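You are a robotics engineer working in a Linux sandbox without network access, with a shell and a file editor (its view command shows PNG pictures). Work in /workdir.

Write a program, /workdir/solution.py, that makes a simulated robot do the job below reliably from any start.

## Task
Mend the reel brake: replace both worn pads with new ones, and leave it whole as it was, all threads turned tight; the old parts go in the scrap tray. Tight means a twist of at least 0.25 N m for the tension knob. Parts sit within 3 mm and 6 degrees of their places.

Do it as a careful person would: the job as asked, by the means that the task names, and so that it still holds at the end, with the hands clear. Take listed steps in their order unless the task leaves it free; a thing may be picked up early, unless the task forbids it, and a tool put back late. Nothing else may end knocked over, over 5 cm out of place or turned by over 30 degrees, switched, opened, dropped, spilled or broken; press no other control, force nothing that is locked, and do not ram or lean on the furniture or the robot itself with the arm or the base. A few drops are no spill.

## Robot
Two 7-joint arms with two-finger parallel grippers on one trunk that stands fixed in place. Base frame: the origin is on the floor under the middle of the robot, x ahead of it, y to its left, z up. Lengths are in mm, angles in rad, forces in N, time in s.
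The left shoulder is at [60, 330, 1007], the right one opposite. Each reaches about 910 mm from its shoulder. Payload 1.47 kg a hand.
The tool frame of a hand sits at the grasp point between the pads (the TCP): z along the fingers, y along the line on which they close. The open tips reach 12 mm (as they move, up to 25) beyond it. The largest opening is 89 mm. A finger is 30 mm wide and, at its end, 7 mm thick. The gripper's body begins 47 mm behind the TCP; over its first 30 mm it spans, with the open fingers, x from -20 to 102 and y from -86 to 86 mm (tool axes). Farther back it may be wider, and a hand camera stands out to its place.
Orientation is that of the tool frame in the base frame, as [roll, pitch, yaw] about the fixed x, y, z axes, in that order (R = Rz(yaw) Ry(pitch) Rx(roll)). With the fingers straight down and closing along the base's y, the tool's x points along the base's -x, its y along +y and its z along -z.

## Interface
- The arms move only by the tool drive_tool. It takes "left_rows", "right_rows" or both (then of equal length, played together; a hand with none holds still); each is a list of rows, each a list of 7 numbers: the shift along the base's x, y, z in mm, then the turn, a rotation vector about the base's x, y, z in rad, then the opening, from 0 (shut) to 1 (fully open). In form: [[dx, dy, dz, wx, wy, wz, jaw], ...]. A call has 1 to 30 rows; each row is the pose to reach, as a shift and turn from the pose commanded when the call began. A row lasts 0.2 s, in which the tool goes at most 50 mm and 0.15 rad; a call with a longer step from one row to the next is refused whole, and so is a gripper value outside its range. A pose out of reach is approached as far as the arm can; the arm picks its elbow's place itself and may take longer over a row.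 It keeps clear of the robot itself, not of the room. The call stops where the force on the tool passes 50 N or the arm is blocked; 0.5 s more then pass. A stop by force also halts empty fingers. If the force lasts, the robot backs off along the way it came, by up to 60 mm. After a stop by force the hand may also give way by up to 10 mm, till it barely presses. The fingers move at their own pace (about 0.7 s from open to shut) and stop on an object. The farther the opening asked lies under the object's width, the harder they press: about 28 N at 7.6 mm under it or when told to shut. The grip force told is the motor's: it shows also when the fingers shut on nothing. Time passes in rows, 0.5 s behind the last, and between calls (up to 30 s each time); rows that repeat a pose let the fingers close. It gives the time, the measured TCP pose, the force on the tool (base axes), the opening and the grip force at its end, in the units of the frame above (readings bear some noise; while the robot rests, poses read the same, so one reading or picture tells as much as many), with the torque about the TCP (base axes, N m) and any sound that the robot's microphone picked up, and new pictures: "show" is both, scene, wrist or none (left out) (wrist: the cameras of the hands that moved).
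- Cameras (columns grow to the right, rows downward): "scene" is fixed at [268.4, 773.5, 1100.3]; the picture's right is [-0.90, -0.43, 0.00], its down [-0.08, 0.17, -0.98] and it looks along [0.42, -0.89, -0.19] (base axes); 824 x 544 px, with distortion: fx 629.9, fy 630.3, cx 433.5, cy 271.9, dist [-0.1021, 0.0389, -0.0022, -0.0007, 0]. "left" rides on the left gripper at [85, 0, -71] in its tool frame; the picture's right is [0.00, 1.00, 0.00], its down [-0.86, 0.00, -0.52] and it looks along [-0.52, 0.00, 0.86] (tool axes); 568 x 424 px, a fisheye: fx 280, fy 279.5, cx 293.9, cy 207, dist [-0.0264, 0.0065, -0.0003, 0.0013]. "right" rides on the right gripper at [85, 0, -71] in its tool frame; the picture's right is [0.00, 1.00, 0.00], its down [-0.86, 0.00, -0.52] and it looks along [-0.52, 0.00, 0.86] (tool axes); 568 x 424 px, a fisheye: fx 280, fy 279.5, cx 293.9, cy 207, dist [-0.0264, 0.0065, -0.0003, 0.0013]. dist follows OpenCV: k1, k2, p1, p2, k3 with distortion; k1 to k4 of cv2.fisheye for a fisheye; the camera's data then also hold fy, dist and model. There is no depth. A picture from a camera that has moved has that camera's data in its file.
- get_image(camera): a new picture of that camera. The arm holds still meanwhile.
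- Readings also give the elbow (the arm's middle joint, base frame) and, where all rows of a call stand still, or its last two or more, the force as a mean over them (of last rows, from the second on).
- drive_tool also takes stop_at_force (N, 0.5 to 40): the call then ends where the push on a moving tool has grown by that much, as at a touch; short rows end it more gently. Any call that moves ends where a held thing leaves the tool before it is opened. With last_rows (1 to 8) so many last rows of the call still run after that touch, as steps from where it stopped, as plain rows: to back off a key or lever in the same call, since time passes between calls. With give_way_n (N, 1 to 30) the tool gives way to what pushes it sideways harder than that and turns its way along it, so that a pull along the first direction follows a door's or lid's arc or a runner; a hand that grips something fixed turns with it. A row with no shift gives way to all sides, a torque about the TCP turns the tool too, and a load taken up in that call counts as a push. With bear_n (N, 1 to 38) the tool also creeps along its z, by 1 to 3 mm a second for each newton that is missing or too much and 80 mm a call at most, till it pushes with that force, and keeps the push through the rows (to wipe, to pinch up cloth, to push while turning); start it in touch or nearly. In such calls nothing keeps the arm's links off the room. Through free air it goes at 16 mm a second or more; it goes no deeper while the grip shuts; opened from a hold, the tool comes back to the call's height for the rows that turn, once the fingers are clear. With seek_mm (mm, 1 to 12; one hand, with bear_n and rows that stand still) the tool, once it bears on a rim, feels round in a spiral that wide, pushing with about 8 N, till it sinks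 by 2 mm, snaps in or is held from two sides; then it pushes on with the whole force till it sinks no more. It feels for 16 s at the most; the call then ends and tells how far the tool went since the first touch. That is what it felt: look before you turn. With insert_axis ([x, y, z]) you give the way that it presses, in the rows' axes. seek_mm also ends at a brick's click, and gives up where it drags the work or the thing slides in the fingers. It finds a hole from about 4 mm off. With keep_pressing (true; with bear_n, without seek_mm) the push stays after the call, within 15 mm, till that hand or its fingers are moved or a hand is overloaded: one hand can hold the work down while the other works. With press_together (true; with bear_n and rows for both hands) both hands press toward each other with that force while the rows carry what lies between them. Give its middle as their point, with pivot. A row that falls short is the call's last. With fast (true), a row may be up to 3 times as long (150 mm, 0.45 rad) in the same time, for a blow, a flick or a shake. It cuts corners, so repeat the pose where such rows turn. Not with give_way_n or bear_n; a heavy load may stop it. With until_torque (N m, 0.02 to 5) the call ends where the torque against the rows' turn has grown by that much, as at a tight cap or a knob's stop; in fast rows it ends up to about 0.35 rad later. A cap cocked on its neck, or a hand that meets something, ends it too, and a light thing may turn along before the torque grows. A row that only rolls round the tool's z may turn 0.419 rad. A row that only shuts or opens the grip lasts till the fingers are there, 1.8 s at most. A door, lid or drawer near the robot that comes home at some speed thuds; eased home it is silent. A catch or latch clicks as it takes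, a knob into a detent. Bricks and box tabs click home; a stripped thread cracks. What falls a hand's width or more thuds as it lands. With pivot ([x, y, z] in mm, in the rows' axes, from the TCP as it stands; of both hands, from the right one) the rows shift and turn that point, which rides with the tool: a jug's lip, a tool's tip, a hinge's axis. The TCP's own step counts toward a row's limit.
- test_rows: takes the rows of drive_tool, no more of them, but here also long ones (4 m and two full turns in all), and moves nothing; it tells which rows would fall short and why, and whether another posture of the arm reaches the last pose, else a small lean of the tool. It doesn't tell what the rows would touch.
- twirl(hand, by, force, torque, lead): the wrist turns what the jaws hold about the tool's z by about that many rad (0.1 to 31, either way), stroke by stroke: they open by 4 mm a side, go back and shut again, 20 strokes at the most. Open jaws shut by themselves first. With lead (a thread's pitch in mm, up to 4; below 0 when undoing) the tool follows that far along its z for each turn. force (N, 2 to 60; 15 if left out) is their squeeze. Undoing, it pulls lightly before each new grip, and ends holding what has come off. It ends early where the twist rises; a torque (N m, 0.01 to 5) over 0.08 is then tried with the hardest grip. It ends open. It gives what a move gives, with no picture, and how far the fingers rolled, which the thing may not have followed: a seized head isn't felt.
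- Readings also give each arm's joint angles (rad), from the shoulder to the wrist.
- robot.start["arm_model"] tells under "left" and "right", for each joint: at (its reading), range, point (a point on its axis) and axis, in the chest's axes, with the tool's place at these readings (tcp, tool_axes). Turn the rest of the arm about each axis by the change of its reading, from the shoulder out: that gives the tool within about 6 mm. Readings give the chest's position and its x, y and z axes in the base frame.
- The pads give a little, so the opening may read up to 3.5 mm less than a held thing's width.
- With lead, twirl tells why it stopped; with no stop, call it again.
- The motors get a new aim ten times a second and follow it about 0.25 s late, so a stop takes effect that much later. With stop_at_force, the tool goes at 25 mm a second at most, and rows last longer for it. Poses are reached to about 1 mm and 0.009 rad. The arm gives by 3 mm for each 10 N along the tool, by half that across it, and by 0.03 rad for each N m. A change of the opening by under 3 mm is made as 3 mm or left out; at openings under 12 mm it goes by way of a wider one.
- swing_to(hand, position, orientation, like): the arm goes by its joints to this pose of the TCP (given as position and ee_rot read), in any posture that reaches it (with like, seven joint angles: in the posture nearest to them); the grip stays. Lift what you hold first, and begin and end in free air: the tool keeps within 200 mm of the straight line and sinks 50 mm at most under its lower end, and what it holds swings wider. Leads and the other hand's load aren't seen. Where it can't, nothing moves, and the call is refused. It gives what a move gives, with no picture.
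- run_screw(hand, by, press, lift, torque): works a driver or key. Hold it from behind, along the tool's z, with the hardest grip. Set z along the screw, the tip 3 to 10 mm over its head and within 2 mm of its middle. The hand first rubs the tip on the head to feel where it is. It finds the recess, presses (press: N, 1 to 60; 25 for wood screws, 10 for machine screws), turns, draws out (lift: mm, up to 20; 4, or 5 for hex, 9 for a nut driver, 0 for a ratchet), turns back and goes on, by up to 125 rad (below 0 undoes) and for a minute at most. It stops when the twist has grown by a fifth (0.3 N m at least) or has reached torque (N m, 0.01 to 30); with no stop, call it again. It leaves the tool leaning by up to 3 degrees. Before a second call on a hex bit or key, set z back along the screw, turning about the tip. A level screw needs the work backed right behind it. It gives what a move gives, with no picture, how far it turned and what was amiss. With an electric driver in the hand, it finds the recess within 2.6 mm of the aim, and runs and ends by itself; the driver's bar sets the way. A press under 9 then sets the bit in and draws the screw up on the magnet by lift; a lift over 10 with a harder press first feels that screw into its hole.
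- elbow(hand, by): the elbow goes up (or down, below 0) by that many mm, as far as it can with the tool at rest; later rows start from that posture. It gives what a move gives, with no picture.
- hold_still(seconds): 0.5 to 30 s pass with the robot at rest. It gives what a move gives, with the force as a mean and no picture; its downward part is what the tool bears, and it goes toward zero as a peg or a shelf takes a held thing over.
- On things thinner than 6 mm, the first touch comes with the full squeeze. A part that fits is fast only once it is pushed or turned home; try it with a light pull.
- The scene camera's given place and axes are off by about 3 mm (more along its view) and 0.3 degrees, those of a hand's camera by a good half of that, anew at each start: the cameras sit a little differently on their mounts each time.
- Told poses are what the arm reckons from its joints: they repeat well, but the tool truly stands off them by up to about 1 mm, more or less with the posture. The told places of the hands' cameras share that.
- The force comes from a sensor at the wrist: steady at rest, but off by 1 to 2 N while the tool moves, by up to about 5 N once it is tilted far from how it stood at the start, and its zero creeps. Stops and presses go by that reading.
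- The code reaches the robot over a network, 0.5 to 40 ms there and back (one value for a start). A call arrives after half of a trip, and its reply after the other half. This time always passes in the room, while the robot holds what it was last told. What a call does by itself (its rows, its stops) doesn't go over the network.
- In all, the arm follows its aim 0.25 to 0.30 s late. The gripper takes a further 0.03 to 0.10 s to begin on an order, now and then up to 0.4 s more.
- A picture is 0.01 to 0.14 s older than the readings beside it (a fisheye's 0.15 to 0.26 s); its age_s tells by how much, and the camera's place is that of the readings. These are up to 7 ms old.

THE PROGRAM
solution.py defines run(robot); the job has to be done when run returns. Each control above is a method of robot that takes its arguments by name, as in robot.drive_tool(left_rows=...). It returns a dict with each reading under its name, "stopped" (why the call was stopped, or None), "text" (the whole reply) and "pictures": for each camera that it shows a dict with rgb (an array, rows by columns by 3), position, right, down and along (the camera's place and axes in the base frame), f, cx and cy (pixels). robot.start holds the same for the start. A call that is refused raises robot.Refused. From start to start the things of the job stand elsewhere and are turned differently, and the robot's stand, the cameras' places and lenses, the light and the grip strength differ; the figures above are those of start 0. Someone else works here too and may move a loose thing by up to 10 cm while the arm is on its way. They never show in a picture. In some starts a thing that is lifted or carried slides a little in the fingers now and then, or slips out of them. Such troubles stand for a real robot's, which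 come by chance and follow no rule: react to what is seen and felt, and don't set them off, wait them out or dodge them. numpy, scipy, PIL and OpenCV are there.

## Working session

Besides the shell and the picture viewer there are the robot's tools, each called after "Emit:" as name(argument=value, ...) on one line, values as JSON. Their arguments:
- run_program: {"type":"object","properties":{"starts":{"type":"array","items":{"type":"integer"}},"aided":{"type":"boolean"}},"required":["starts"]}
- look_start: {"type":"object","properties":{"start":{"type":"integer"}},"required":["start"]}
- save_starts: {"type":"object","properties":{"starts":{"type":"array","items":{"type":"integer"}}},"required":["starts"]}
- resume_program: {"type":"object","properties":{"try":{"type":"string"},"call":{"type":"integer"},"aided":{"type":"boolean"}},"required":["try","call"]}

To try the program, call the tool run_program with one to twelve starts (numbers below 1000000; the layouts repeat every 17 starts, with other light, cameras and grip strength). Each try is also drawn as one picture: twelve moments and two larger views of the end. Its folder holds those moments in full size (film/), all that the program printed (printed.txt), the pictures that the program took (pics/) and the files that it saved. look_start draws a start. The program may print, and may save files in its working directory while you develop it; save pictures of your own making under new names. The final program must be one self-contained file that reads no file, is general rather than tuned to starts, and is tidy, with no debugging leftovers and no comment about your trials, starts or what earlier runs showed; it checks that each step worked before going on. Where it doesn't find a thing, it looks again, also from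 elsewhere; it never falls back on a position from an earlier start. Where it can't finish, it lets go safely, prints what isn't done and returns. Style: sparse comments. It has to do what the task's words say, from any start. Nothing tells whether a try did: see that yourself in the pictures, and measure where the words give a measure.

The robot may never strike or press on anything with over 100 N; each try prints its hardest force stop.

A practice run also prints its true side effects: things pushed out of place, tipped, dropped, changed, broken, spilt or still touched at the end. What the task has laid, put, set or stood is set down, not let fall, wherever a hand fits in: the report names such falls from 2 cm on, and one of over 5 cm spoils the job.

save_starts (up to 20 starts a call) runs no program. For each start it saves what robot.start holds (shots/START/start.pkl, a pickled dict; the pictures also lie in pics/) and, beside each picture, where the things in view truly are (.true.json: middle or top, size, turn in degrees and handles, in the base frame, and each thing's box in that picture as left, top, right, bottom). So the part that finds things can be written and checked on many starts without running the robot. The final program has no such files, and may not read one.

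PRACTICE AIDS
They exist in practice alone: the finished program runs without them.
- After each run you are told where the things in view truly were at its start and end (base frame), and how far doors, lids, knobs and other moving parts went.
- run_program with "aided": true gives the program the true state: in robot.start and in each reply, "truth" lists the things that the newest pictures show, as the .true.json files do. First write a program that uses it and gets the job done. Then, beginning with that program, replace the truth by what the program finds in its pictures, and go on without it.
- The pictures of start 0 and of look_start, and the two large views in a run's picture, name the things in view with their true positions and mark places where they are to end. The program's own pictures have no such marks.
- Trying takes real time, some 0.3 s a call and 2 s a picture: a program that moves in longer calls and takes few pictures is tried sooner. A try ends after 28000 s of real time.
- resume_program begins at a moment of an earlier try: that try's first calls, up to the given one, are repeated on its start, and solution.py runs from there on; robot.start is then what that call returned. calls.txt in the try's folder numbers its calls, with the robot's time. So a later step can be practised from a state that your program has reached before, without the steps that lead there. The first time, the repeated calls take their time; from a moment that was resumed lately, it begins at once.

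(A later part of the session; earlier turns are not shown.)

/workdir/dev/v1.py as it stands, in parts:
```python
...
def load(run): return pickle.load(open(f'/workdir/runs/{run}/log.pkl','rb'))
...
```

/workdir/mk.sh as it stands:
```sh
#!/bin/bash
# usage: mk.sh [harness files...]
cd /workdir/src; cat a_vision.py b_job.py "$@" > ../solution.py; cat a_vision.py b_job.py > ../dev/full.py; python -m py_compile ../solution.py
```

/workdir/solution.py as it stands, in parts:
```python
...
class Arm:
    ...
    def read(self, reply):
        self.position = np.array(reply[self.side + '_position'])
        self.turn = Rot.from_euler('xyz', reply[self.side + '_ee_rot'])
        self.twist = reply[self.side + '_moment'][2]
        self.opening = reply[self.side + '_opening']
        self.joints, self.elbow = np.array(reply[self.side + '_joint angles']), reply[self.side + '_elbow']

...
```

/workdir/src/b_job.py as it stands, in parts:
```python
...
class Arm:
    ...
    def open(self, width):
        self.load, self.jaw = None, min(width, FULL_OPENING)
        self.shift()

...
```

```bash
cd /workdir; ls runs/024_start14 runs/024_start14/film | head -40; python - <<'E'
import pickle, numpy as np, cv2
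L = pickle.load(open('runs/024_start14/log.pkl','rb'))
for i,e in enumerate(L):
    for t in e['truth'] or []:
        if 'leaflet' in t['name']: print(i, e['tag'], e['side'], t); break
E
```

```text
runs/024_start14:
calls.txt
film
film.png
log.pkl
log.txt
pics
printed.txt
solution.py

runs/024_start14/film:
00_0s.png
01_35s.png
02_75s.png
03_111s.png
04_166s.png
05_235s.png
06_365s.png
07_507s.png
08_657s.png
09_770s.png
10_899s.png
11_1029s.png
2 survey left {'name': 'reel brake leaflet', 'centre': [758.0, 191.0, 873.0], 'size': [420.0, 193.0, 265.0], 'yaw': -95.0, 'tilt': 0, 'foot_top_z': [740.0, 1005.0]}
3 survey right {'name': 'reel brake leaflet', 'centre': [758.0, 191.0, 873.0], 'size': [420.0, 193.0, 265.0], 'yaw': -95.0, 'tilt': 0, 'foot_top_z': [740.0, 1005.0]}
4 survey right {'name': 'reel brake leaflet', 'centre': [758.0, 191.0, 873.0], 'size': [420.0, 193.0, 265.0], 'yaw': -95.0, 'tilt': 0, 'foot_top_z': [740.0, 1005.0]}
5 survey right {'name': 'reel brake leaflet', 'centre': [758.0, 191.0, 873.0], 'size': [420.0, 193.0, 265.0], 'yaw': -95.0, 'tilt': 0, 'foot_top_z': [740.0, 1005.0]}
6 survey right {'name': 'reel brake leaflet', 'centre': [758.0, 191.0, 873.0], 'size': [420.0, 193.0, 265.0], 'yaw': -95.0, 'tilt': 0, 'foot_top_z': [740.0, 1005.0]}
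7 survey right {'name': 'reel brake leaflet', 'centre': [758.0, 191.0, 873.0], 'size': [420.0, 193.0, 265.0], 'yaw': -95.0, 'tilt': 0, 'foot_top_z': [740.0, 1005.0]}
8 survey left {'name': 'reel brake leaflet', 'centre': [758.0, 191.0, 873.0], 'size': [420.0, 193.0, 265.0], 'yaw': -95.0, 'tilt': 0, 'foot_top_z': [740.0, 1005.0]}
9 survey left {'name': 'reel brake leaflet', 'centre': [758.0, 191.0, 873.0], 'size': [420.0, 193.0, 265.0], 'yaw': -95.0, 'tilt': 0, 'foot_top_z': [740.0, 1005.0]}
10 survey left {'name': 'reel brake leaflet', 'centre': [758.0, 191.0, 873.0], 'size': [420.0, 193.0, 265.0], 'yaw': -95.0, 'tilt': 0, 'foot_top_z': [740.0, 1005.0]}
11 survey left {'name': 'reel brake leaflet', 'centre': [758.0, 191.0, 873.0], 'size': [420.0, 193.0, 265.0], 'yaw': -95.0, 'tilt': 0, 'foot_top_z': [740.0, 1005.0]}
12 unscrew left {'name': 'reel brake leaflet', 'centre': [758.0, 191.0, 873.0], 'size': [420.0, 193.0, 265.0], 'yaw': -95.0, 'tilt': 0, 'foot_top_z': [740.0, 1005.0]}
13 unscrew left {'name': 'reel brake leaflet', 'centre': [758.0, 191.0, 873.0], 'size': [420.0, 193.0, 265.0], 'yaw': -95.0, 'tilt': 0, 'foot_top_z': [740.0, 1005.0]}
14 park left {'name': 'reel brake leaflet', 'centre': [758.0, 191.0, 873.0], 'size': [420.0, 193.0, 265.0], 'yaw': -95.0, 'tilt': 0, 'foot_top_z': [740.0, 1005.0]}
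15 search left {'name': 'reel brake leaflet', 'centre': [758.0, 191.0, 873.0], 'size': [420.0, 193.0, 265.0], 'yaw': -95.0, 'tilt': 0, 'foot_top_z': [740.0, 1005.0]}
16 search left {'name': 'reel brake leaflet', 'centre': [758.0, 191.0, 873.0], 'size': [420.0, 193.0, 265.0], 'yaw': -95.0, 'tilt': 0, 'foot_top_z': [740.0, 1005.0]}
17 search left {'name': 'reel brake leaflet', 'centre': [758.0, 191.0, 873.0], 'size': [420.0, 193.0, 265.0], 'yaw': -95.0, 'tilt': 0, 'foot_top_z': [740.0, 1005.0]}
18 search left {'name': 'reel brake leaflet', 'centre': [758.0, 191.0, 873.0], 'size': [420.0, 193.0, 265.0], 'yaw': -95.0, 'tilt': 0, 'foot_top_z': [740.0, 1005.0]}
19 search left {'name': 'reel brake leaflet', 'centre': [758.0, 191.0, 873.0], 'size': [420.0, 193.0, 265.0], 'yaw': -95.0, 'tilt': 0, 'foot_top_z': [740.0, 1005.0]}
20 search left {'name': 'reel brake leaflet', 'centre': [758.0, 191.0, 873.0], 'size': [420.0, 193.0, 265.0], 'yaw': -95.0, 'tilt': 0, 'foot_top_z': [740.0, 1005.0]}
21 search left {'name': 'reel brake leaflet', 'centre': [758.0, 191.0, 873.0], 'size': [420.0, 193.0, 265.0], 'yaw': -95.0, 'tilt': 0, 'foot_top_z': [740.0, 1005.0]}
22 search left {'name': 'reel brake leaflet', 'centre': [758.0, 191.0, 873.0], 'size': [420.0, 193.0, 265.0], 'yaw': -95.0, 'tilt': 0, 'foot_top_z': [740.0, 1005.0]}
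23 park left {'name': 'reel brake leaflet', 'centre': [758.0, 191.0, 873.0], 'size': [420.0, 193.0, 265.0], 'yaw': -95.0, 'tilt': 0, 'foot_top_z': [740.0, 1005.0]}
24 search left {'name': 'reel brake leaflet', 'centre': [758.0, 191.0, 873.0], 'size': [420.0, 193.0, 265.0], 'yaw': -95.0, 'tilt': 0, 'foot_top_z': [740.0, 1005.0]}
25 search left {'name': 'reel brake leaflet', 'centre': [758.0, 191.0, 873.0], 'size': [420.0, 193.0, 265.0], 'yaw': -95.0, 'tilt': 0, 'foot_top_z': [740.0, 1005.0]}
26 search left {'name': 'reel brake leaflet', 'centre': [758.0, 191.0, 873.0], 'size': [420.0, 193.0, 265.0], 'yaw': -95.0, 'tilt': 0, 'foot_top_z': [740.0, 1005.0]}
27 search left {'name': 'reel brake leaflet', 'centre': [758.0, 191.0, 873.0], 'size': [420.0, 193.0, 265.0], 'yaw': -95.0, 'tilt': 0, 'foot_top_z': [740.0, 1005.0]}
28 search right {'name': 'reel brake leaflet', 'centre': [758.0, 191.0, 873.0], 'size': [420.0, 193.0, 265.0], 'yaw': -95.0, 'tilt': 0, 'foot_top_z': [740.0, 1005.0]}
29 search right {'name': 'reel brake leaflet', 'centre': [758.0, 191.0, 873.0], 'size': [420.0, 193.0, 265.0], 'yaw': -95.0, 'tilt': 0, 'foot_top_z': [740.0, 1005.0]}
30 search right {'name': 'reel brake leaflet', 'centre': [758.0, 191.0, 873.0], 'size': [420.0, 193.0, 265.0], 'yaw': -95.0, 'tilt': 0, 'foot_top_z': [740.0, 1005.0]}
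31 search right {'name': 'reel brake leaflet', 'centre': [758.0, 191.0, 873.0], 'size': [420.0, 193.0, 265.0], 'yaw': -95.0, 'tilt': 0, 'foot_top_z': [740.0, 1005.0]}
32 pick_up right {'name': 'reel brake leaflet', 'centre': [758.0, 191.0, 873.0], 'size': [420.0, 193.0, 265.0], 'yaw': -95.0, 'tilt': 0, 'foot_top_z': [740.0, 1005.0]}
38 search right {'name': 'reel brake leaflet', 'centre': [758.0, 191.0, 873.0], 'size': [420.0, 193.0, 265.0], 'yaw': -95.0, 'tilt': 0, 'foot_top_z': [740.0, 1005.0]}
39 search right {'name': 'reel brake leaflet', 'centre': [758.0, 191.0, 873.0], 'size': [420.0, 193.0, 265.0], 'yaw': -95.0, 'tilt': 0, 'foot_top_z': [740.0, 1005.0]}
40 search right {'name': 'reel brake leaflet', 'centre': [758.0, 191.0, 873.0], 'size': [420.0, 193.0, 265.0], 'yaw': -95.0, 'tilt': 0, 'foot_top_z': [740.0, 1005.0]}
41 search right {'name': 'reel brake leaflet', 'centre': [758.0, 191.0, 873.0], 'size': [420.0, 193.0, 265.0], 'yaw': -95.0, 'tilt': 0, 'foot_top_z': [740.0, 1005.0]}
42 find_tray right {'name': 'reel brake leaflet', 'centre': [758.0, 191.0, 873.0], 'size': [420.0, 193.0, 265.0], 'yaw': -95.0, 'tilt': 0, 'foot_top_z': [740.0, 1005.0]}
43 park left {'name': 'reel brake leaflet', 'centre': [758.0, 191.0, 873.0], 'size': [420.0, 193.0, 265.0], 'yaw': -95.0, 'tilt': 0, 'foot_top_z': [740.0, 1005.0]}
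44 scrap right {'name': 'reel brake leaflet', 'centre': [758.0, 191.0, 873.0], 'size': [420.0, 193.0, 265.0], 'yaw': -95.0, 'tilt': 0, 'foot_top_z': [740.0, 1005.0]}
45 find_tray right {'name': 'reel brake leaflet', 'centre': [758.0, 191.0, 873.0], 'size': [420.0, 193.0, 265.0], 'yaw': -95.0, 'tilt': 0, 'foot_top_z': [740.0, 1005.0]}
46 pick_up left {'name': 'reel brake leaflet', 'centre': [758.0, 191.0, 873.0], 'size': [420.0, 193.0, 265.0], 'yaw': -95.0, 'tilt': 0, 'foot_top_z': [740.0, 1005.0]}
47 pick_up left {'name': 'reel brake leaflet', 'centre': [758.0, 191.0, 873.0], 'size': [420.0, 193.0, 265.0], 'yaw': -95.0, 'tilt': 0, 'foot_top_z': [740.0, 1005.0]}
48 pick_up left {'name': 'reel brake leaflet', 'centre': [758.0, 191.0, 873.0], 'size': [420.0, 193.0, 265.0], 'yaw': -95.0, 'tilt': 0, 'foot_top_z': [740.0, 1005.0]}
49 pick_up left {'name': 'reel brake leaflet', 'centre': [758.0, 191.0, 873.0], 'size': [420.0, 193.0, 265.0], 'yaw': -95.0, 'tilt': 0, 'foot_top_z': [740.0, 1005.0]}
50 search left {'name': 'reel brake leaflet', 'centre': [758.0, 191.0, 873.0], 'size': [420.0, 193.0, 265.0], 'yaw': -95.0, 'tilt': 0, 'foot_top_z': [740.0, 1005.0]}
51 search left {'name': 'reel brake leaflet', 'centre': [758.0, 191.0, 873.0], 'size': [420.0, 193.0, 265.0], 'yaw': -95.0, 'tilt': 0, 'foot_top_z': [740.0, 1005.0]}
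52 search left {'name': 'reel brake leaflet', 'centre': [758.0, 191.0, 873.0], 'size': [420.0, 193.0, 265.0], 'yaw': -95.0, 'tilt': 0, 'foot_top_z': [740.0, 1005.0]}
53 search left {'name': 'reel brake leaflet', 'centre': [758.0, 191.0, 873.0], 'size': [420.0, 193.0, 265.0], 'yaw': -95.0, 'tilt': 0, 'foot_top_z': [740.0, 1005.0]}
54 pick_up left {'name': 'reel brake leaflet', 'centre': [758.0, 191.0, 873.0], 'size': [420.0, 193.0, 265.0], 'yaw': -95.0, 'tilt': 0, 'foot_top_z': [740.0, 1005.0]}
55 pick_up left {'name': 'reel brake leaflet', 'centre': [758.0, 191.0, 873.0], 'size': [420.0, 193.0, 265.0], 'yaw': -95.0, 'tilt': 0, 'foot_top_z': [740.0, 1005.0]}
56 pick_up left {'name': 'reel brake leaflet', 'centre': [758.0, 191.0, 873.0], 'size': [420.0, 193.0, 265.0], 'yaw': -95.0, 'tilt': 0, 'foot_top_z': [740.0, 1005.0]}
57 pick_up left {'name': 'reel brake leaflet', 'centre': [758.0, 191.0, 873.0], 'size': [420.0, 193.0, 265.0], 'yaw': -95.0, 'tilt': 0, 'foot_top_z': [740.0, 1005.0]}
62 park left {'name': 'reel brake leaflet', 'centre': [758.0, 191.0, 873.0], 'size': [420.0, 193.0, 265.0], 'yaw': -95.0, 'tilt': 0, 'foot_top_z': [740.0, 1005.0]}
63 search left {'name': 'reel brake leaflet', 'centre': [758.0, 191.0, 873.0], 'size': [420.0, 193.0, 265.0], 'yaw': -95.0, 'tilt': 0, 'foot_top_z': [740.0, 1005.0]}
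64 search left {'name': 'reel brake leaflet', 'centre': [758.0, 191.0, 873.0], 'size': [420.0, 193.0, 265.0], 'yaw': -95.0, 'tilt': 0, 'foot_top_z': [740.0, 1005.0]}
65 search left {'name': 'reel brake leaflet', 'centre': [758.0, 191.0, 873.0], 'size': [420.0, 193.0, 265.0], 'yaw': -95.0, 'tilt': 0, 'foot_top_z': [740.0, 1005.0]}
66 search left {'name': 'reel brake leaflet', 'centre': [758.0, 191.0, 873.0], 'size': [420.0, 193.0, 265.0], 'yaw': -95.0, 'tilt': 0, 'foot_top_z': [740.0, 1005.0]}
67 park left {'name': 'reel brake leaflet', 'centre': [758.0, 191.0, 873.0], 'size': [420.0, 193.0, 265.0], 'yaw': -95.0, 'tilt': 0, 'foot_top_z': [740.0, 1005.0]}
68 pick_up left {'name': 'reel brake leaflet', 'centre': [758.0, 191.0, 873.0], 'size': [420.0, 193.0, 265.0], 'yaw': -95.0, 'tilt': 0, 'foot_top_z': [740.0, 1005.0]}
69 twist_tight left {'name': 'reel brake leaflet', 'centre': [758.0, 191.0, 873.0], 'size': [420.0, 193.0, 265.0], 'yaw': -95.0, 'tilt': 0, 'foot_top_z': [740.0, 1005.0]}
70 twist_tight left {'name': 'reel brake leaflet', 'centre': [758.0, 191.0, 873.0], 'size': [420.0, 193.0, 265.0], 'yaw': -95.0, 'tilt': 0, 'foot_top_z': [740.0, 1005.0]}
```

View /workdir/runs/024_start14/film.png

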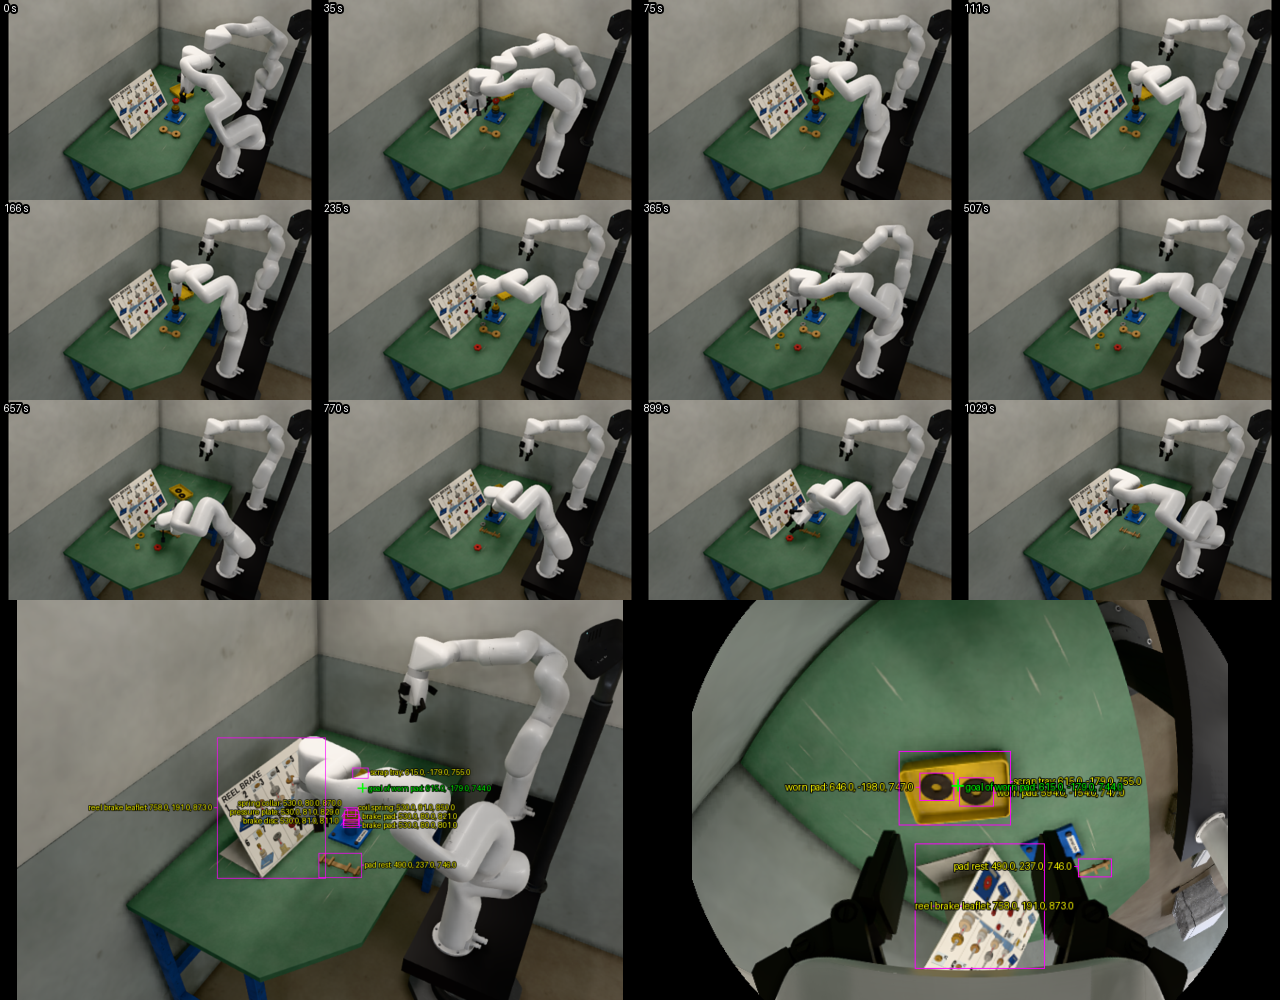

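```bash
cd /workdir; python - <<'E'
import pickle, numpy as np, cv2
L = pickle.load(open('runs/024_start14/log.pkl','rb'))
best=[]
for i,e in enumerate(L):
    im=e['pic']['rgb'].astype(int)
    w=((im.min(-1)>150)).sum()
    best.append((w,i))
best.sort(reverse=True)
print(best[:8])
ims=[cv2.resize(L[i]['pic']['rgb'][...,::-1],None,fx=1.4,fy=1.4,interpolation=cv2.INTER_CUBIC) for _,i in best[:4]]
cv2.imwrite('pics/leaflet_check.png',np.vstack([np.hstack(ims[:2]),np.hstack(ims[2:])]))
E
```

```text
[(np.int64(47117), 4), (np.int64(34502), 32), (np.int64(33472), 5), (np.int64(29752), 7), (np.int64(23254), 29), (np.int64(22078), 37), (np.int64(21180), 39), (np.int64(20021), 34)]
```

View /workdir/pics/leaflet_check.png

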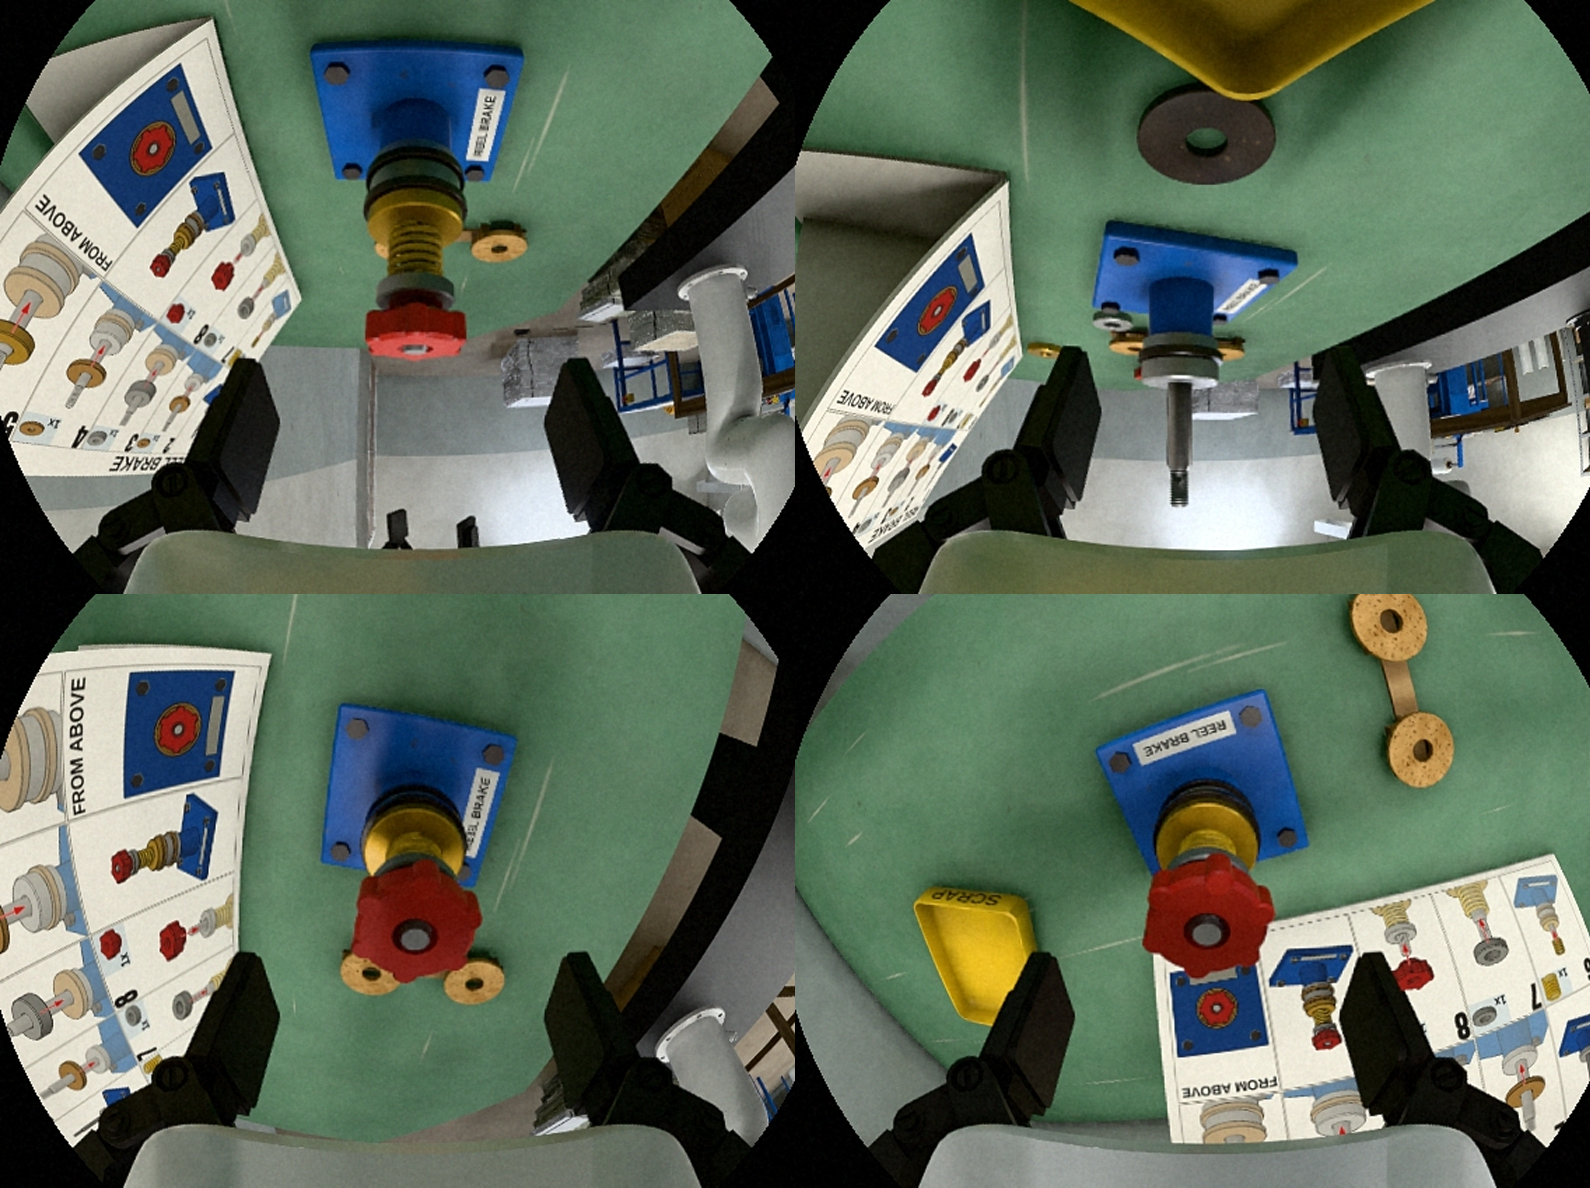

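```bash
cd /workdir; ./mk.sh; wc -l solution.py; awk 'length>120{print FILENAME": "FNR": "length}' solution.py; python -m pyflakes solution.py 2>&1 | head; python - <<'E'
import ast,re,collections
src=open('/workdir/solution.py').read(); t=ast.parse(src)
words=collections.Counter(re.findall(r'[A-Za-z_]\w*',src))
defs=set()
for n in ast.walk(t):
    if isinstance(n,(ast.FunctionDef,ast.ClassDef)): defs.add(n.name)
    if isinstance(n,ast.Name) and isinstance(n.ctx,ast.Store): defs.add(n.id)
    if isinstance(n,ast.Attribute) and isinstance(n.ctx,ast.Store): defs.add(n.attr)
print('used once:',[d for d in defs if words[d]<2])
E
grep -n '#' solution.py; grep -nE 'open\(|pickle|truth|print' solution.py
```

```text
1216 solution.py
python3.13: No module named pyflakes
used once: []
13:# The part's centre in the tool frame, the tilt that levels it, and whether it can go on the spindle so.
35:TILT = 0.63  # leaning by this much, the gripper's body passes the spindle
37:SKEWS = np.radians([50, 65, 80, 35, 95, 110, 125, 25])  # the hand's heading against the arm's, best first
45:# Ranges of log(red / green), log(blue / green) and log(green), taken against the bench.
67:# ---------------------------------------------------------------- geometry
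151:# ---------------------------------------------------------------- seeing
465:# ---------------------------------------------------------------- parts and grips
521:        # An overturned knob is laid on its side first.
527:# ---------------------------------------------------------------- one arm
657:# ---------------------------------------------------------------- the job
669:    # What stands where
711:    # Getting about
788:    # Finding things
833:        self.wall = GRID[self.inland > 0][:, 1].min() + 15  # a wall runs along the bench's right end
901:    # Taking and putting
1000:        if arm.pose[2] > pose[2] + 17:  # more than a slide in the fingers explains
1064:    # The knob
1131:    # The whole
644:    def open(self, width):
919:            arm.open(kind.width + SPARE)
937:        arm.open(0)
982:            arm.open(part.kind.width + SPARE)
1003:        arm.open(width + gap)
1060:            arm.open(part.kind.width + SPARE)
1082:        arm.open(KNOB.width + 22)
1092:        arm.open(KNOB.width + 22)
1116:        arm.open(KNOB.width + 22)
1143:        arm.open(max(arm.opening, part.kind.width + SPARE))
1205:            arm.open(FULL_OPENING - SPARE)
1215:            print('Stopped:', error)
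1216:    print('Not done: ' + '; '.join(job.to_do) if job.to_do else 'The brake is mended.')
```

Emit:
run_program(starts=[3000,3001,3002,3003,3004,3005,3006,3007,3008,3009,3010,3011])

```text
start 3000: the program ran to its end; ended at 707 s after 446 calls; force stops 0; side effects: none; picture: runs/025_start3000/film.png
truly, at the start (base frame, mm): brake pad middle [362.0, 260.0, 755.0], turned -63.0 degrees; brake disc middle [530.0, 80.0, 811.0], turned -90.0 degrees; brake pad middle [445.0, 303.0, 755.0], turned -63.0 degrees; pressure plate middle [530.0, 80.0, 829.0], turned -90.0 degrees; coil spring middle [530.0, 80.0, 850.0], turned -90.0 degrees; spring collar middle [530.0, 80.0, 870.0], turned -90.0 degrees; tension knob middle [530.0, 80.0, 886.0], turned -90.0 degrees; worn pad middle [530.0, 80.0, 801.0], turned -90.0 degrees; worn pad middle [530.0, 80.0, 821.0], turned -90.0 degrees; scrap tray top [418.0, -96.0, 744.0], turned -124.0 degrees; scrap tray middle [418.0, -96.0, 755.0], turned -124.0 degrees; pad rest middle [403.0, 281.0, 746.0], turned -63.0 degrees
truly, at the end (base frame, mm): brake pad middle [530.0, 80.0, 801.0], turned -77.0 degrees; brake disc middle [530.0, 80.0, 811.0], turned -92.0 degrees; brake pad middle [530.0, 80.0, 821.0], turned -90.0 degrees; pressure plate middle [530.0, 80.0, 829.0], turned -92.0 degrees; coil spring middle [531.0, 81.0, 850.0], turned -91.0 degrees; spring collar middle [530.0, 80.0, 870.0], turned -91.0 degrees; tension knob middle [530.0, 80.0, 886.0], turned -149.0 degrees; worn pad middle [444.0, -115.0, 747.0], turned -58.0 degrees; worn pad middle [387.0, -78.0, 747.0], turned -34.0 degrees; scrap tray top [418.0, -95.0, 744.0], turned -124.0 degrees; pad rest middle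 [403.0, 281.0, 746.0], turned -63.0 degrees; scrap tray middle [418.0, -95.0, 755.0], turned -124.0 degrees
The brake is mended.

start 3001: the program ran to its end; ended at 826 s after 540 calls; force stops 0; side effects: none; picture: runs/025_start3001/film.png
truly, at the start (base frame, mm): brake pad middle [515.0, 232.0, 755.0], turned -115.0 degrees; brake disc middle [580.0, -20.0, 811.0], turned -90.0 degrees; brake pad middle [600.0, 193.0, 755.0], turned -115.0 degrees; pressure plate middle [580.0, -20.0, 829.0], turned -90.0 degrees; coil spring middle [580.0, -20.0, 850.0], turned -90.0 degrees; spring collar middle [580.0, -20.0, 870.0], turned -90.0 degrees; tension knob middle [580.0, -20.0, 886.0], turned -90.0 degrees; worn pad middle [580.0, -20.0, 801.0], turned -90.0 degrees; worn pad middle [580.0, -20.0, 821.0], turned -90.0 degrees; scrap tray top [526.0, -231.0, 744.0], turned -126.0 degrees; scrap tray middle [526.0, -231.0, 755.0], turned -126.0 degrees
truly, at the end (base frame, mm): brake pad middle [580.0, -20.0, 821.0], turned -135.0 degrees; brake disc middle [580.0, -20.0, 811.0], turned -90.0 degrees; brake pad middle [580.0, -20.0, 801.0], turned -133.0 degrees; pressure plate middle [580.0, -20.0, 829.0], turned -85.0 degrees; coil spring middle [581.0, -19.0, 850.0], turned -91.0 degrees; spring collar middle [580.0, -20.0, 870.0], turned -91.0 degrees; tension knob middle [580.0, -20.0, 886.0], turned 89.0 degrees; worn pad middle [558.0, -248.0, 747.0], turned -63.0 degrees; worn pad middle [499.0, -211.0, 747.0], turned -42.0 degrees; scrap tray top [526.0, -231.0, 744.0], turned -126.0 degrees; scrap tray middle [526.0, -231.0, 755.0], turned -126.0 degrees; pad rest middle [558.0, 213.0, 746.0], turned -115.0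 degrees
The brake is mended.

start 3002: the program ran to its end; ended at 353 s after 221 calls; force stops 0; side effects: none; picture: runs/025_start3002/film.png
truly, at the start (base frame, mm): brake pad middle [560.0, 132.0, 755.0], turned -87.0 degrees; brake disc middle [630.0, 30.0, 811.0], turned -90.0 degrees; brake pad middle [654.0, 138.0, 755.0], turned -87.0 degrees; pressure plate middle [630.0, 30.0, 829.0], turned -90.0 degrees; coil spring middle [630.0, 30.0, 850.0], turned -90.0 degrees; spring collar middle [630.0, 30.0, 870.0], turned -90.0 degrees; tension knob middle [630.0, 30.0, 886.0], turned -90.0 degrees; worn pad middle [630.0, 30.0, 801.0], turned -90.0 degrees; worn pad middle [630.0, 30.0, 821.0], turned -90.0 degrees; scrap tray top [514.0, -214.0, 744.0], turned -65.0 degrees
truly, at the end (base frame, mm): brake pad middle [560.0, 132.0, 755.0], turned -87.0 degrees; brake disc middle [630.0, 30.0, 811.0], turned -90.0 degrees; brake pad middle [654.0, 138.0, 755.0], turned -87.0 degrees; pressure plate middle [630.0, 30.0, 829.0], turned -90.0 degrees; coil spring middle [670.0, 528.0, 756.0], turned -23.0 degrees; spring collar middle [724.0, 294.0, 744.0], turned -66.0 degrees; tension knob middle [598.0, 292.0, 751.0], turned -173.0 degrees; worn pad middle [630.0, 30.0, 801.0], turned -90.0 degrees; worn pad middle [630.0, 30.0, 821.0], turned -90.0 degrees; scrap tray top [514.0, -214.0, 744.0], turned -65.0 degrees; scrap tray middle [514.0, -214.0, 755.0], turned -65.0 degrees; pad rest middle [607.0, 135.0, 746.0], turned -87.0 degrees
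Stopped: something is in the way where it should go
Not done: coil spring to the bench; pressure plate to the bench; worn pad to the tray; brake disc to the bench; worn pad to the tray; new pad to the spindle; brake disc to the spindle; new pad to the spindle; pressure plate to the spindle; coil spring to the spindle; spring collar to the spindle; tension knob to the spindle

start 3003: the program ran to its end; ended at 778 s after 486 calls; force stops 0; side effects: none; picture: runs/025_start3003/film.png
truly, at the start (base frame, mm): brake pad middle [463.0, 249.0, 755.0], turned -77.0 degrees; brake disc middle [580.0, 30.0, 811.0], turned -90.0 degrees; brake pad middle [555.0, 269.0, 755.0], turned -77.0 degrees; pressure plate middle [580.0, 30.0, 829.0], turned -90.0 degrees; coil spring middle [580.0, 30.0, 850.0], turned -90.0 degrees; spring collar middle [580.0, 30.0, 870.0], turned -90.0 degrees; tension knob middle [580.0, 30.0, 886.0], turned -90.0 degrees; worn pad middle [580.0, 30.0, 801.0], turned -90.0 degrees; worn pad middle [580.0, 30.0, 821.0], turned -90.0 degrees; scrap tray top [582.0, -230.0, 744.0], turned -85.0 degrees
truly, at the end (base frame, mm): brake pad middle [580.0, 30.0, 821.0], turned -96.0 degrees; brake disc middle [580.0, 30.0, 811.0], turned -76.0 degrees; brake pad middle [580.0, 30.0, 801.0], turned -99.0 degrees; pressure plate middle [580.0, 30.0, 829.0], turned -91.0 degrees; coil spring middle [580.0, 31.0, 850.0], turned -91.0 degrees; spring collar middle [580.0, 30.0, 870.0], turned 37.0 degrees; tension knob middle [580.0, 30.0, 886.0], turned -151.0 degrees; worn pad middle [618.0, -226.0, 747.0], turned -37.0 degrees; worn pad middle [547.0, -231.0, 747.0], turned -110.0 degrees; scrap tray top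 [581.0, -228.0, 744.0], turned -85.0 degrees; pad rest middle [509.0, 259.0, 746.0], turned -77.0 degrees; scrap tray middle [581.0, -228.0, 755.0], turned -85.0 degrees
The brake is mended.

start 3004: the program ran to its end; ended at 77 s after 78 calls; force stops 1, the hardest at 89 N; side effects: none; picture: runs/025_start3004/film.png
truly, at the start (base frame, mm): brake pad middle [464.0, 253.0, 755.0], turned -73.0 degrees; brake disc middle [630.0, 80.0, 811.0], turned -90.0 degrees; brake pad middle [554.0, 281.0, 755.0], turned -73.0 degrees; pressure plate middle [630.0, 80.0, 829.0], turned -90.0 degrees; coil spring middle [630.0, 80.0, 850.0], turned -90.0 degrees; spring collar middle [630.0, 80.0, 870.0], turned -90.0 degrees; tension knob middle [630.0, 80.0, 886.0], turned -90.0 degrees; worn pad middle [630.0, 80.0, 801.0], turned -90.0 degrees; worn pad middle [630.0, 80.0, 821.0], turned -90.0 degrees; scrap tray top [651.0, -262.0, 744.0], turned -86.0 degrees; pad rest middle [509.0, 267.0, 746.0], turned -73.0 degrees
truly, at the end (base frame, mm): brake pad middle [464.0, 253.0, 755.0], turned -73.0 degrees; brake disc middle [630.0, 80.0, 811.0], turned -90.0 degrees; brake pad middle [554.0, 281.0, 755.0], turned -73.0 degrees; pressure plate middle [630.0, 80.0, 829.0], turned -90.0 degrees; coil spring middle [630.0, 80.0, 850.0], turned -90.0 degrees; spring collar middle [630.0, 80.0, 870.0], turned -90.0 degrees; tension knob middle [630.0, 80.0, 886.0], turned -86.0 degrees; worn pad middle [630.0, 80.0, 801.0], turned -90.0 degrees; worn pad middle [630.0, 80.0, 821.0], turned -90.0 degrees; scrap tray top [651.0, -262.0, 744.0], turned -86.0 degrees; pad rest middle [509.0, 267.0, 746.0], turned -73.0 degrees;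 reel brake leaflet middle [870.0, 20.0, 873.0], turned -91.0 degrees; scrap tray middle [651.0, -262.0, 755.0], turned -86.0 degrees
Stopped: row 1 steps farther than a row can; nothing moved
Stopped: row 1 steps farther than a row can; nothing moved
Not done: tension knob to the bench; spring collar to the bench; coil spring to the bench; pressure plate to the bench; worn pad to the tray; brake disc to the bench; worn pad to the tray; new pad to the spindle; brake disc to the spindle; new pad to the spindle; pressure plate to the spindle; coil spring to the spindle; spring collar to the spindle; tension knob to the spindle

start 3005: the program ran to its end; ended at 730 s after 462 calls; force stops 0; side effects: none; picture: runs/025_start3005/film.png
truly, at the start (base frame, mm): brake pad middle [636.0, 195.0, 755.0], turned -63.0 degrees; brake disc middle [680.0, -20.0, 811.0], turned -90.0 degrees; brake pad middle [720.0, 237.0, 755.0], turned -63.0 degrees; pressure plate middle [680.0, -20.0, 829.0], turned -90.0 degrees; coil spring middle [680.0, -20.0, 850.0], turned -90.0 degrees; spring collar middle [680.0, -20.0, 870.0], turned -90.0 degrees; tension knob middle [680.0, -20.0, 886.0], turned -90.0 degrees; worn pad middle [680.0, -20.0, 801.0], turned -90.0 degrees; worn pad middle [680.0, -20.0, 821.0], turned -90.0 degrees; scrap tray top [601.0, -361.0, 744.0], turned -65.0 degrees
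truly, at the end (base frame, mm): brake pad middle [680.0, -20.0, 801.0], turned -80.0 degrees; brake disc middle [680.0, -20.0, 811.0], turned -95.0 degrees; brake pad middle [680.0, -20.0, 821.0], turned -85.0 degrees; pressure plate middle [680.0, -20.0, 829.0], turned -92.0 degrees; coil spring middle [681.0, -19.0, 850.0], turned -92.0 degrees; spring collar middle [680.0, -20.0, 870.0], turned -94.0 degrees; tension knob middle [680.0, -20.0, 886.0], turned 146.0 degrees; worn pad middle [631.0, -345.0, 747.0], turned -142.0 degrees; worn pad middle [570.0, -375.0, 747.0], turned -120.0 degrees; scrap tray top [603.0, -360.0, 744.0], turned -65.0 degrees; scrap tray middle [603.0, -360.0, 755.0], turned -65.0 degrees; pad rest middle [678.0, 216.0, 746.0], turned -63.0 degrees
The brake is mended.

start 3006: the program ran to its end; ended at 713 s after 449 calls; force stops 0; side effects: none; picture: runs/025_start3006/film.png
truly, at the start (base frame, mm): brake pad middle [443.0, 236.0, 755.0], turned -88.0 degrees; brake disc middle [530.0, 80.0, 811.0], turned -90.0 degrees; brake pad middle [537.0, 239.0, 755.0], turned -88.0 degrees; pressure plate middle [530.0, 80.0, 829.0], turned -90.0 degrees; coil spring middle [530.0, 80.0, 850.0], turned -90.0 degrees; spring collar middle [530.0, 80.0, 870.0], turned -90.0 degrees; tension knob middle [530.0, 80.0, 886.0], turned -90.0 degrees; worn pad middle [530.0, 80.0, 801.0], turned -90.0 degrees; worn pad middle [530.0, 80.0, 821.0], turned -90.0 degrees; scrap tray top [612.0, -185.0, 744.0], turned -114.0 degrees; pad rest middle [490.0, 237.0, 746.0], turned -88.0 degrees; scrap tray middle [612.0, -185.0, 755.0], turned -114.0 degrees
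truly, at the end (base frame, mm): brake pad middle [530.0, 80.0, 821.0], turned -101.0 degrees; brake disc middle [530.0, 80.0, 811.0], turned -92.0 degrees; brake pad middle [530.0, 81.0, 801.0], turned -105.0 degrees; pressure plate middle [530.0, 80.0, 829.0], turned -92.0 degrees; coil spring middle [531.0, 81.0, 850.0], turned -91.0 degrees; spring collar middle [530.0, 80.0, 870.0], turned -92.0 degrees; tension knob middle [530.0, 80.0, 886.0], turned -150.0 degrees; worn pad middle [644.0, -199.0, 747.0], turned -44.0 degrees; worn pad middle [582.0, -172.0, 747.0], turned -39.0 degrees; scrap tray top [612.0, -184.0, 744.0], turned -114.0 degrees; pad rest middle [490.0, 237.0, 746.0], turned -88.0 degrees; scrap tray middle [612.0, -184.0, 755.0], turned -114.0 degrees; reel brake leaflet middle [758.0, 191.0, 873.0], turned -95.0 degrees
The brake is mended.

start 3007: the program ran to its end; ended at 775 s after 515 calls; force stops 0; side effects: none; picture: runs/025_start3007/film.png
truly, at the start (base frame, mm): brake pad middle [564.0, 212.0, 755.0], turned -93.0 degrees; brake disc middle [580.0, 80.0, 811.0], turned -90.0 degrees; brake pad middle [658.0, 208.0, 755.0], turned -93.0 degrees; pressure plate middle [580.0, 80.0, 829.0], turned -90.0 degrees; coil spring middle [580.0, 80.0, 850.0], turned -90.0 degrees; spring collar middle [580.0, 80.0, 870.0], turned -90.0 degrees; tension knob middle [580.0, 80.0, 886.0], turned -90.0 degrees; worn pad middle [580.0, 80.0, 801.0], turned -90.0 degrees; worn pad middle [580.0, 80.0, 821.0], turned -90.0 degrees; scrap tray top [555.0, -203.0, 744.0], turned -127.0 degrees; scrap tray middle [555.0, -203.0, 755.0], turned -127.0 degrees
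truly, at the end (base frame, mm): brake pad middle [581.0, 80.0, 821.0], turned -91.0 degrees; brake disc middle [580.0, 80.0, 811.0], turned -90.0 degrees; brake pad middle [580.0, 81.0, 801.0], turned -107.0 degrees; pressure plate middle [580.0, 81.0, 829.0], turned -90.0 degrees; coil spring middle [580.0, 81.0, 850.0], turned -90.0 degrees; spring collar middle [580.0, 80.0, 870.0], turned -91.0 degrees; tension knob middle [580.0, 80.0, 886.0], turned 148.0 degrees; worn pad middle [582.0, -225.0, 747.0], turned -89.0 degrees; worn pad middle [528.0, -183.0, 747.0], turned -36.0 degrees; scrap tray top [555.0, -202.0, 744.0], turned -126.0 degrees; scrap tray middle [555.0, -202.0, 755.0], turned -126.0 degrees; pad rest middle [611.0, 210.0, 746.0], turned -93.0 degrees
The brake is mended.

start 3008: the program ran to its end; ended at 691 s after 441 calls; force stops 0; side effects: none; picture: runs/025_start3008/film.png
truly, at the start (base frame, mm): brake pad middle [427.0, 229.0, 755.0], turned -66.0 degrees; brake disc middle [580.0, 80.0, 811.0], turned -90.0 degrees; brake pad middle [512.0, 268.0, 755.0], turned -66.0 degrees; pressure plate middle [580.0, 80.0, 829.0], turned -90.0 degrees; coil spring middle [580.0, 80.0, 850.0], turned -90.0 degrees; spring collar middle [580.0, 80.0, 870.0], turned -90.0 degrees; tension knob middle [580.0, 80.0, 886.0], turned -90.0 degrees; worn pad middle [580.0, 80.0, 801.0], turned -90.0 degrees; worn pad middle [580.0, 80.0, 821.0], turned -90.0 degrees; scrap tray top [580.0, -255.0, 744.0], turned -85.0 degrees; scrap tray middle [580.0, -255.0, 755.0], turned -85.0 degrees
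truly, at the end (base frame, mm): brake pad middle [580.0, 81.0, 821.0], turned -76.0 degrees; brake disc middle [580.0, 80.0, 811.0], turned -91.0 degrees; brake pad middle [579.0, 80.0, 801.0], turned -87.0 degrees; pressure plate middle [580.0, 80.0, 829.0], turned -90.0 degrees; coil spring middle [580.0, 81.0, 850.0], turned -90.0 degrees; spring collar middle [580.0, 80.0, 870.0], turned -92.0 degrees; tension knob middle [580.0, 80.0, 886.0], turned -147.0 degrees; worn pad middle [614.0, -251.0, 747.0], turned -44.0 degrees; worn pad middle [544.0, -258.0, 747.0], turned -119.0 degrees; scrap tray top [580.0, -252.0, 744.0], turned -85.0 degrees; scrap tray middle [580.0, -252.0, 755.0], turned -85.0 degrees; pad rest middle [469.0, 249.0, 746.0], turned -66.0 degrees
The brake is mended.

start 3009: the program ran to its end; ended at 690 s after 429 calls; force stops 0; side effects: none; picture: runs/025_start3009/film.png
truly, at the start (base frame, mm): brake pad middle [559.0, 165.0, 755.0], turned -72.0 degrees; brake disc middle [680.0, 80.0, 811.0], turned -90.0 degrees; brake pad middle [648.0, 195.0, 755.0], turned -72.0 degrees; pressure plate middle [680.0, 80.0, 829.0], turned -90.0 degrees; coil spring middle [680.0, 80.0, 850.0], turned -90.0 degrees; spring collar middle [680.0, 80.0, 870.0], turned -90.0 degrees; tension knob middle [680.0, 80.0, 886.0], turned -90.0 degrees; worn pad middle [680.0, 80.0, 801.0], turned -90.0 degrees; worn pad middle [680.0, 80.0, 821.0], turned -90.0 degrees; scrap tray top [694.0, -178.0, 744.0], turned -62.0 degrees
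truly, at the end (base frame, mm): brake pad middle [680.0, 80.0, 801.0], turned -75.0 degrees; brake disc middle [680.0, 80.0, 811.0], turned -89.0 degrees; brake pad middle [681.0, 80.0, 821.0], turned -81.0 degrees; pressure plate middle [680.0, 80.0, 829.0], turned -88.0 degrees; coil spring middle [680.0, 81.0, 850.0], turned -89.0 degrees; spring collar middle [680.0, 80.0, 870.0], turned -87.0 degrees; tension knob middle [680.0, 80.0, 886.0], turned -83.0 degrees; worn pad middle [734.0, -157.0, 747.0], turned -132.0 degrees; worn pad middle [666.0, -195.0, 747.0], turned -93.0 degrees; scrap tray top [696.0, -176.0, 744.0], turned -62.0 degrees; pad rest middle [603.0, 180.0, 746.0], turned -72.0 degrees; scrap tray middle [696.0, -176.0, 755.0], turned -62.0 degrees
The brake is mended.

start 3010: the program ran to its end; ended at 712 s after 447 calls; force stops 0; side effects: none; picture: runs/025_start3010/film.png
truly, at the start (base frame, mm): brake pad middle [505.0, 250.0, 755.0], turned -118.0 degrees; brake disc middle [630.0, 30.0, 811.0], turned -90.0 degrees; brake pad middle [588.0, 206.0, 755.0], turned -118.0 degrees; pressure plate middle [630.0, 30.0, 829.0], turned -90.0 degrees; coil spring middle [630.0, 30.0, 850.0], turned -90.0 degrees; spring collar middle [630.0, 30.0, 870.0], turned -90.0 degrees; tension knob middle [630.0, 30.0, 886.0], turned -90.0 degrees; worn pad middle [630.0, 30.0, 801.0], turned -90.0 degrees; worn pad middle [630.0, 30.0, 821.0], turned -90.0 degrees; scrap tray top [519.0, -201.0, 744.0], turned -63.0 degrees; pad rest middle [547.0, 228.0, 746.0], turned -118.0 degrees; scrap tray middle [519.0, -201.0, 755.0], turned -63.0 degrees
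truly, at the end (base frame, mm): brake pad middle [630.0, 30.0, 821.0], turned -135.0 degrees; brake disc middle [630.0, 30.0, 811.0], turned -92.0 degrees; brake pad middle [630.0, 30.0, 801.0], turned -132.0 degrees; pressure plate middle [630.0, 30.0, 829.0], turned -92.0 degrees; coil spring middle [630.0, 31.0, 850.0], turned -91.0 degrees; spring collar middle [630.0, 31.0, 870.0], turned -91.0 degrees; tension knob middle [630.0, 30.0, 886.0], turned -149.0 degrees; worn pad middle [548.0, -185.0, 747.0], turned -129.0 degrees; worn pad middle [487.0, -217.0, 747.0], turned -88.0 degrees; scrap tray top [519.0, -201.0, 744.0], turned -63.0 degrees; scrap tray middle [519.0, -201.0, 755.0], turned -63.0 degrees; pad rest middle [547.0, 228.0, 746.0], turned -118.0 degrees
The brake is mended.

start 3011: the program ran to its end; ended at 729 s after 463 calls; force stops 0; side effects: none; picture: runs/025_start3011/film.png
truly, at the start (base frame, mm): brake pad middle [519.0, 210.0, 755.0], turned -70.0 degrees; brake disc middle [580.0, 30.0, 811.0], turned -90.0 degrees; brake pad middle [607.0, 242.0, 755.0], turned -70.0 degrees; pressure plate middle [580.0, 30.0, 829.0], turned -90.0 degrees; coil spring middle [580.0, 30.0, 850.0], turned -90.0 degrees; spring collar middle [580.0, 30.0, 870.0], turned -90.0 degrees; tension knob middle [580.0, 30.0, 886.0], turned -90.0 degrees; worn pad middle [580.0, 30.0, 801.0], turned -90.0 degrees; worn pad middle [580.0, 30.0, 821.0], turned -90.0 degrees; scrap tray top [667.0, -252.0, 744.0], turned -100.0 degrees
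truly, at the end (base frame, mm): brake pad middle [580.0, 30.0, 821.0], turned -85.0 degrees; brake disc middle [580.0, 30.0, 811.0], turned -92.0 degrees; brake pad middle [580.0, 30.0, 801.0], turned -93.0 degrees; pressure plate middle [580.0, 30.0, 829.0], turned -95.0 degrees; coil spring middle [580.0, 31.0, 850.0], turned -92.0 degrees; spring collar middle [580.0, 30.0, 870.0], turned -94.0 degrees; tension knob middle [580.0, 30.0, 886.0], turned -152.0 degrees; worn pad middle [700.0, -254.0, 747.0], turned -42.0 degrees; worn pad middle [630.0, -245.0, 747.0], turned -128.0 degrees; scrap tray top [667.0, -251.0, 744.0], turned -100.0 degrees; pad rest middle [563.0, 226.0, 746.0], turned -70.0 degrees; scrap tray middle [667.0, -251.0, 755.0], turned -100.0 degrees
The brake is mended.
```

```bash
cd /workdir; cp solution.py dev/sol_v2.py; cp src/b_job.py dev/b_job_v2.py; cp src/a_vision.py dev/a_vision_v2.py; cut -c1-260 runs/025_start3004/calls.txt | tail -32; ls runs/025_start3004/pics runs/025_start3004/film
```

```text
33 42.1 s drive_tool
34 43.8 s drive_tool
35 45.7 s drive_tool
36 46.8 s hold_still
37 46.8 s get_image
38 48.3 s drive_tool
39 49.2 s drive_tool
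40 50.2 s drive_tool
41 51.1 s drive_tool
42 52.1 s drive_tool
43 53.0 s drive_tool
44 53.1 s test_rows
45 56.5 s drive_tool
46 57.5 s hold_still
47 57.5 s get_image
48 57.6 s test_rows
49 57.6 s test_rows
50 57.6 s test_rows
51 57.7 s test_rows
52 59.5 s drive_tool
53 60.5 s hold_still
54 60.5 s get_image
55 60.5 s test_rows
56 63.1 s drive_tool
57 64.2 s hold_still
58 64.2 s get_image
59 67.0 s drive_tool
60 70.8 s drive_tool
61 71.6 s drive_tool
62 72.6 s hold_still
63 72.6 s get_image
64 77.0 s drive_tool
runs/025_start3004/film:
00_0s.png
01_8s.png
02_15s.png
03_27s.png
04_33s.png
05_39s.png
06_44s.png
07_49s.png
08_56s.png
09_71s.png
10_77s.png
11_77s.png

runs/025_start3004/pics:
000_left.json
000_left.png
000_right.json
000_right.png
000_scene.json
000_scene.png
008_left.json
008_left.png
015_right.json
015_right.png
025_right.json
025_right.png
030_right.json
030_right.png
037_right.json
037_right.png
044_right.json
044_right.png
056_left.json
056_left.png
063_left.json
063_left.png
068_left.json
068_left.png
074_left.json
074_left.png
```

```bash
cd /workdir; cut -c1-220 runs/025_start3002/calls.txt | sed -n '135,185p'
```

```text
135 202.7 s test_rows
136 206.0 s drive_tool
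137 206.8 s drive_tool
138 208.9 s drive_tool
139 209.9 s hold_still
140 210.7 s drive_tool
141 212.2 s drive_tool
142 214.8 s drive_tool
143 214.8 s test_rows
144 218.8 s drive_tool
145 221.7 s drive_tool
146 222.7 s drive_tool
147 223.6 s drive_tool
148 224.6 s hold_still
149 224.7 s get_image
150 225.8 s drive_tool
151 225.9 s test_rows
152 229.2 s drive_tool
153 232.7 s drive_tool
154 233.7 s hold_still
155 234.8 s drive_tool
156 238.8 s drive_tool
157 238.8 s test_rows
158 244.4 s drive_tool
159 246.5 s drive_tool
160 248.3 s drive_tool
161 248.3 s test_rows
162 249.9 s drive_tool
163 252.1 s drive_tool
164 253.9 s drive_tool
165 254.0 s test_rows
166 255.7 s drive_tool
167 257.9 s drive_tool
168 259.8 s drive_tool
169 259.8 s test_rows
170 262.3 s drive_tool
171 264.5 s drive_tool
172 266.3 s drive_tool
173 266.4 s test_rows
174 268.5 s drive_tool
175 270.7 s drive_tool
176 272.5 s drive_tool
177 272.5 s test_rows
178 275.3 s drive_tool
179 277.5 s drive_tool
180 279.3 s drive_tool
181 279.3 s test_rows
182 281.5 s drive_tool
183 283.6 s drive_tool
184 285.4 s drive_tool
185 285.5 s test_rows
```

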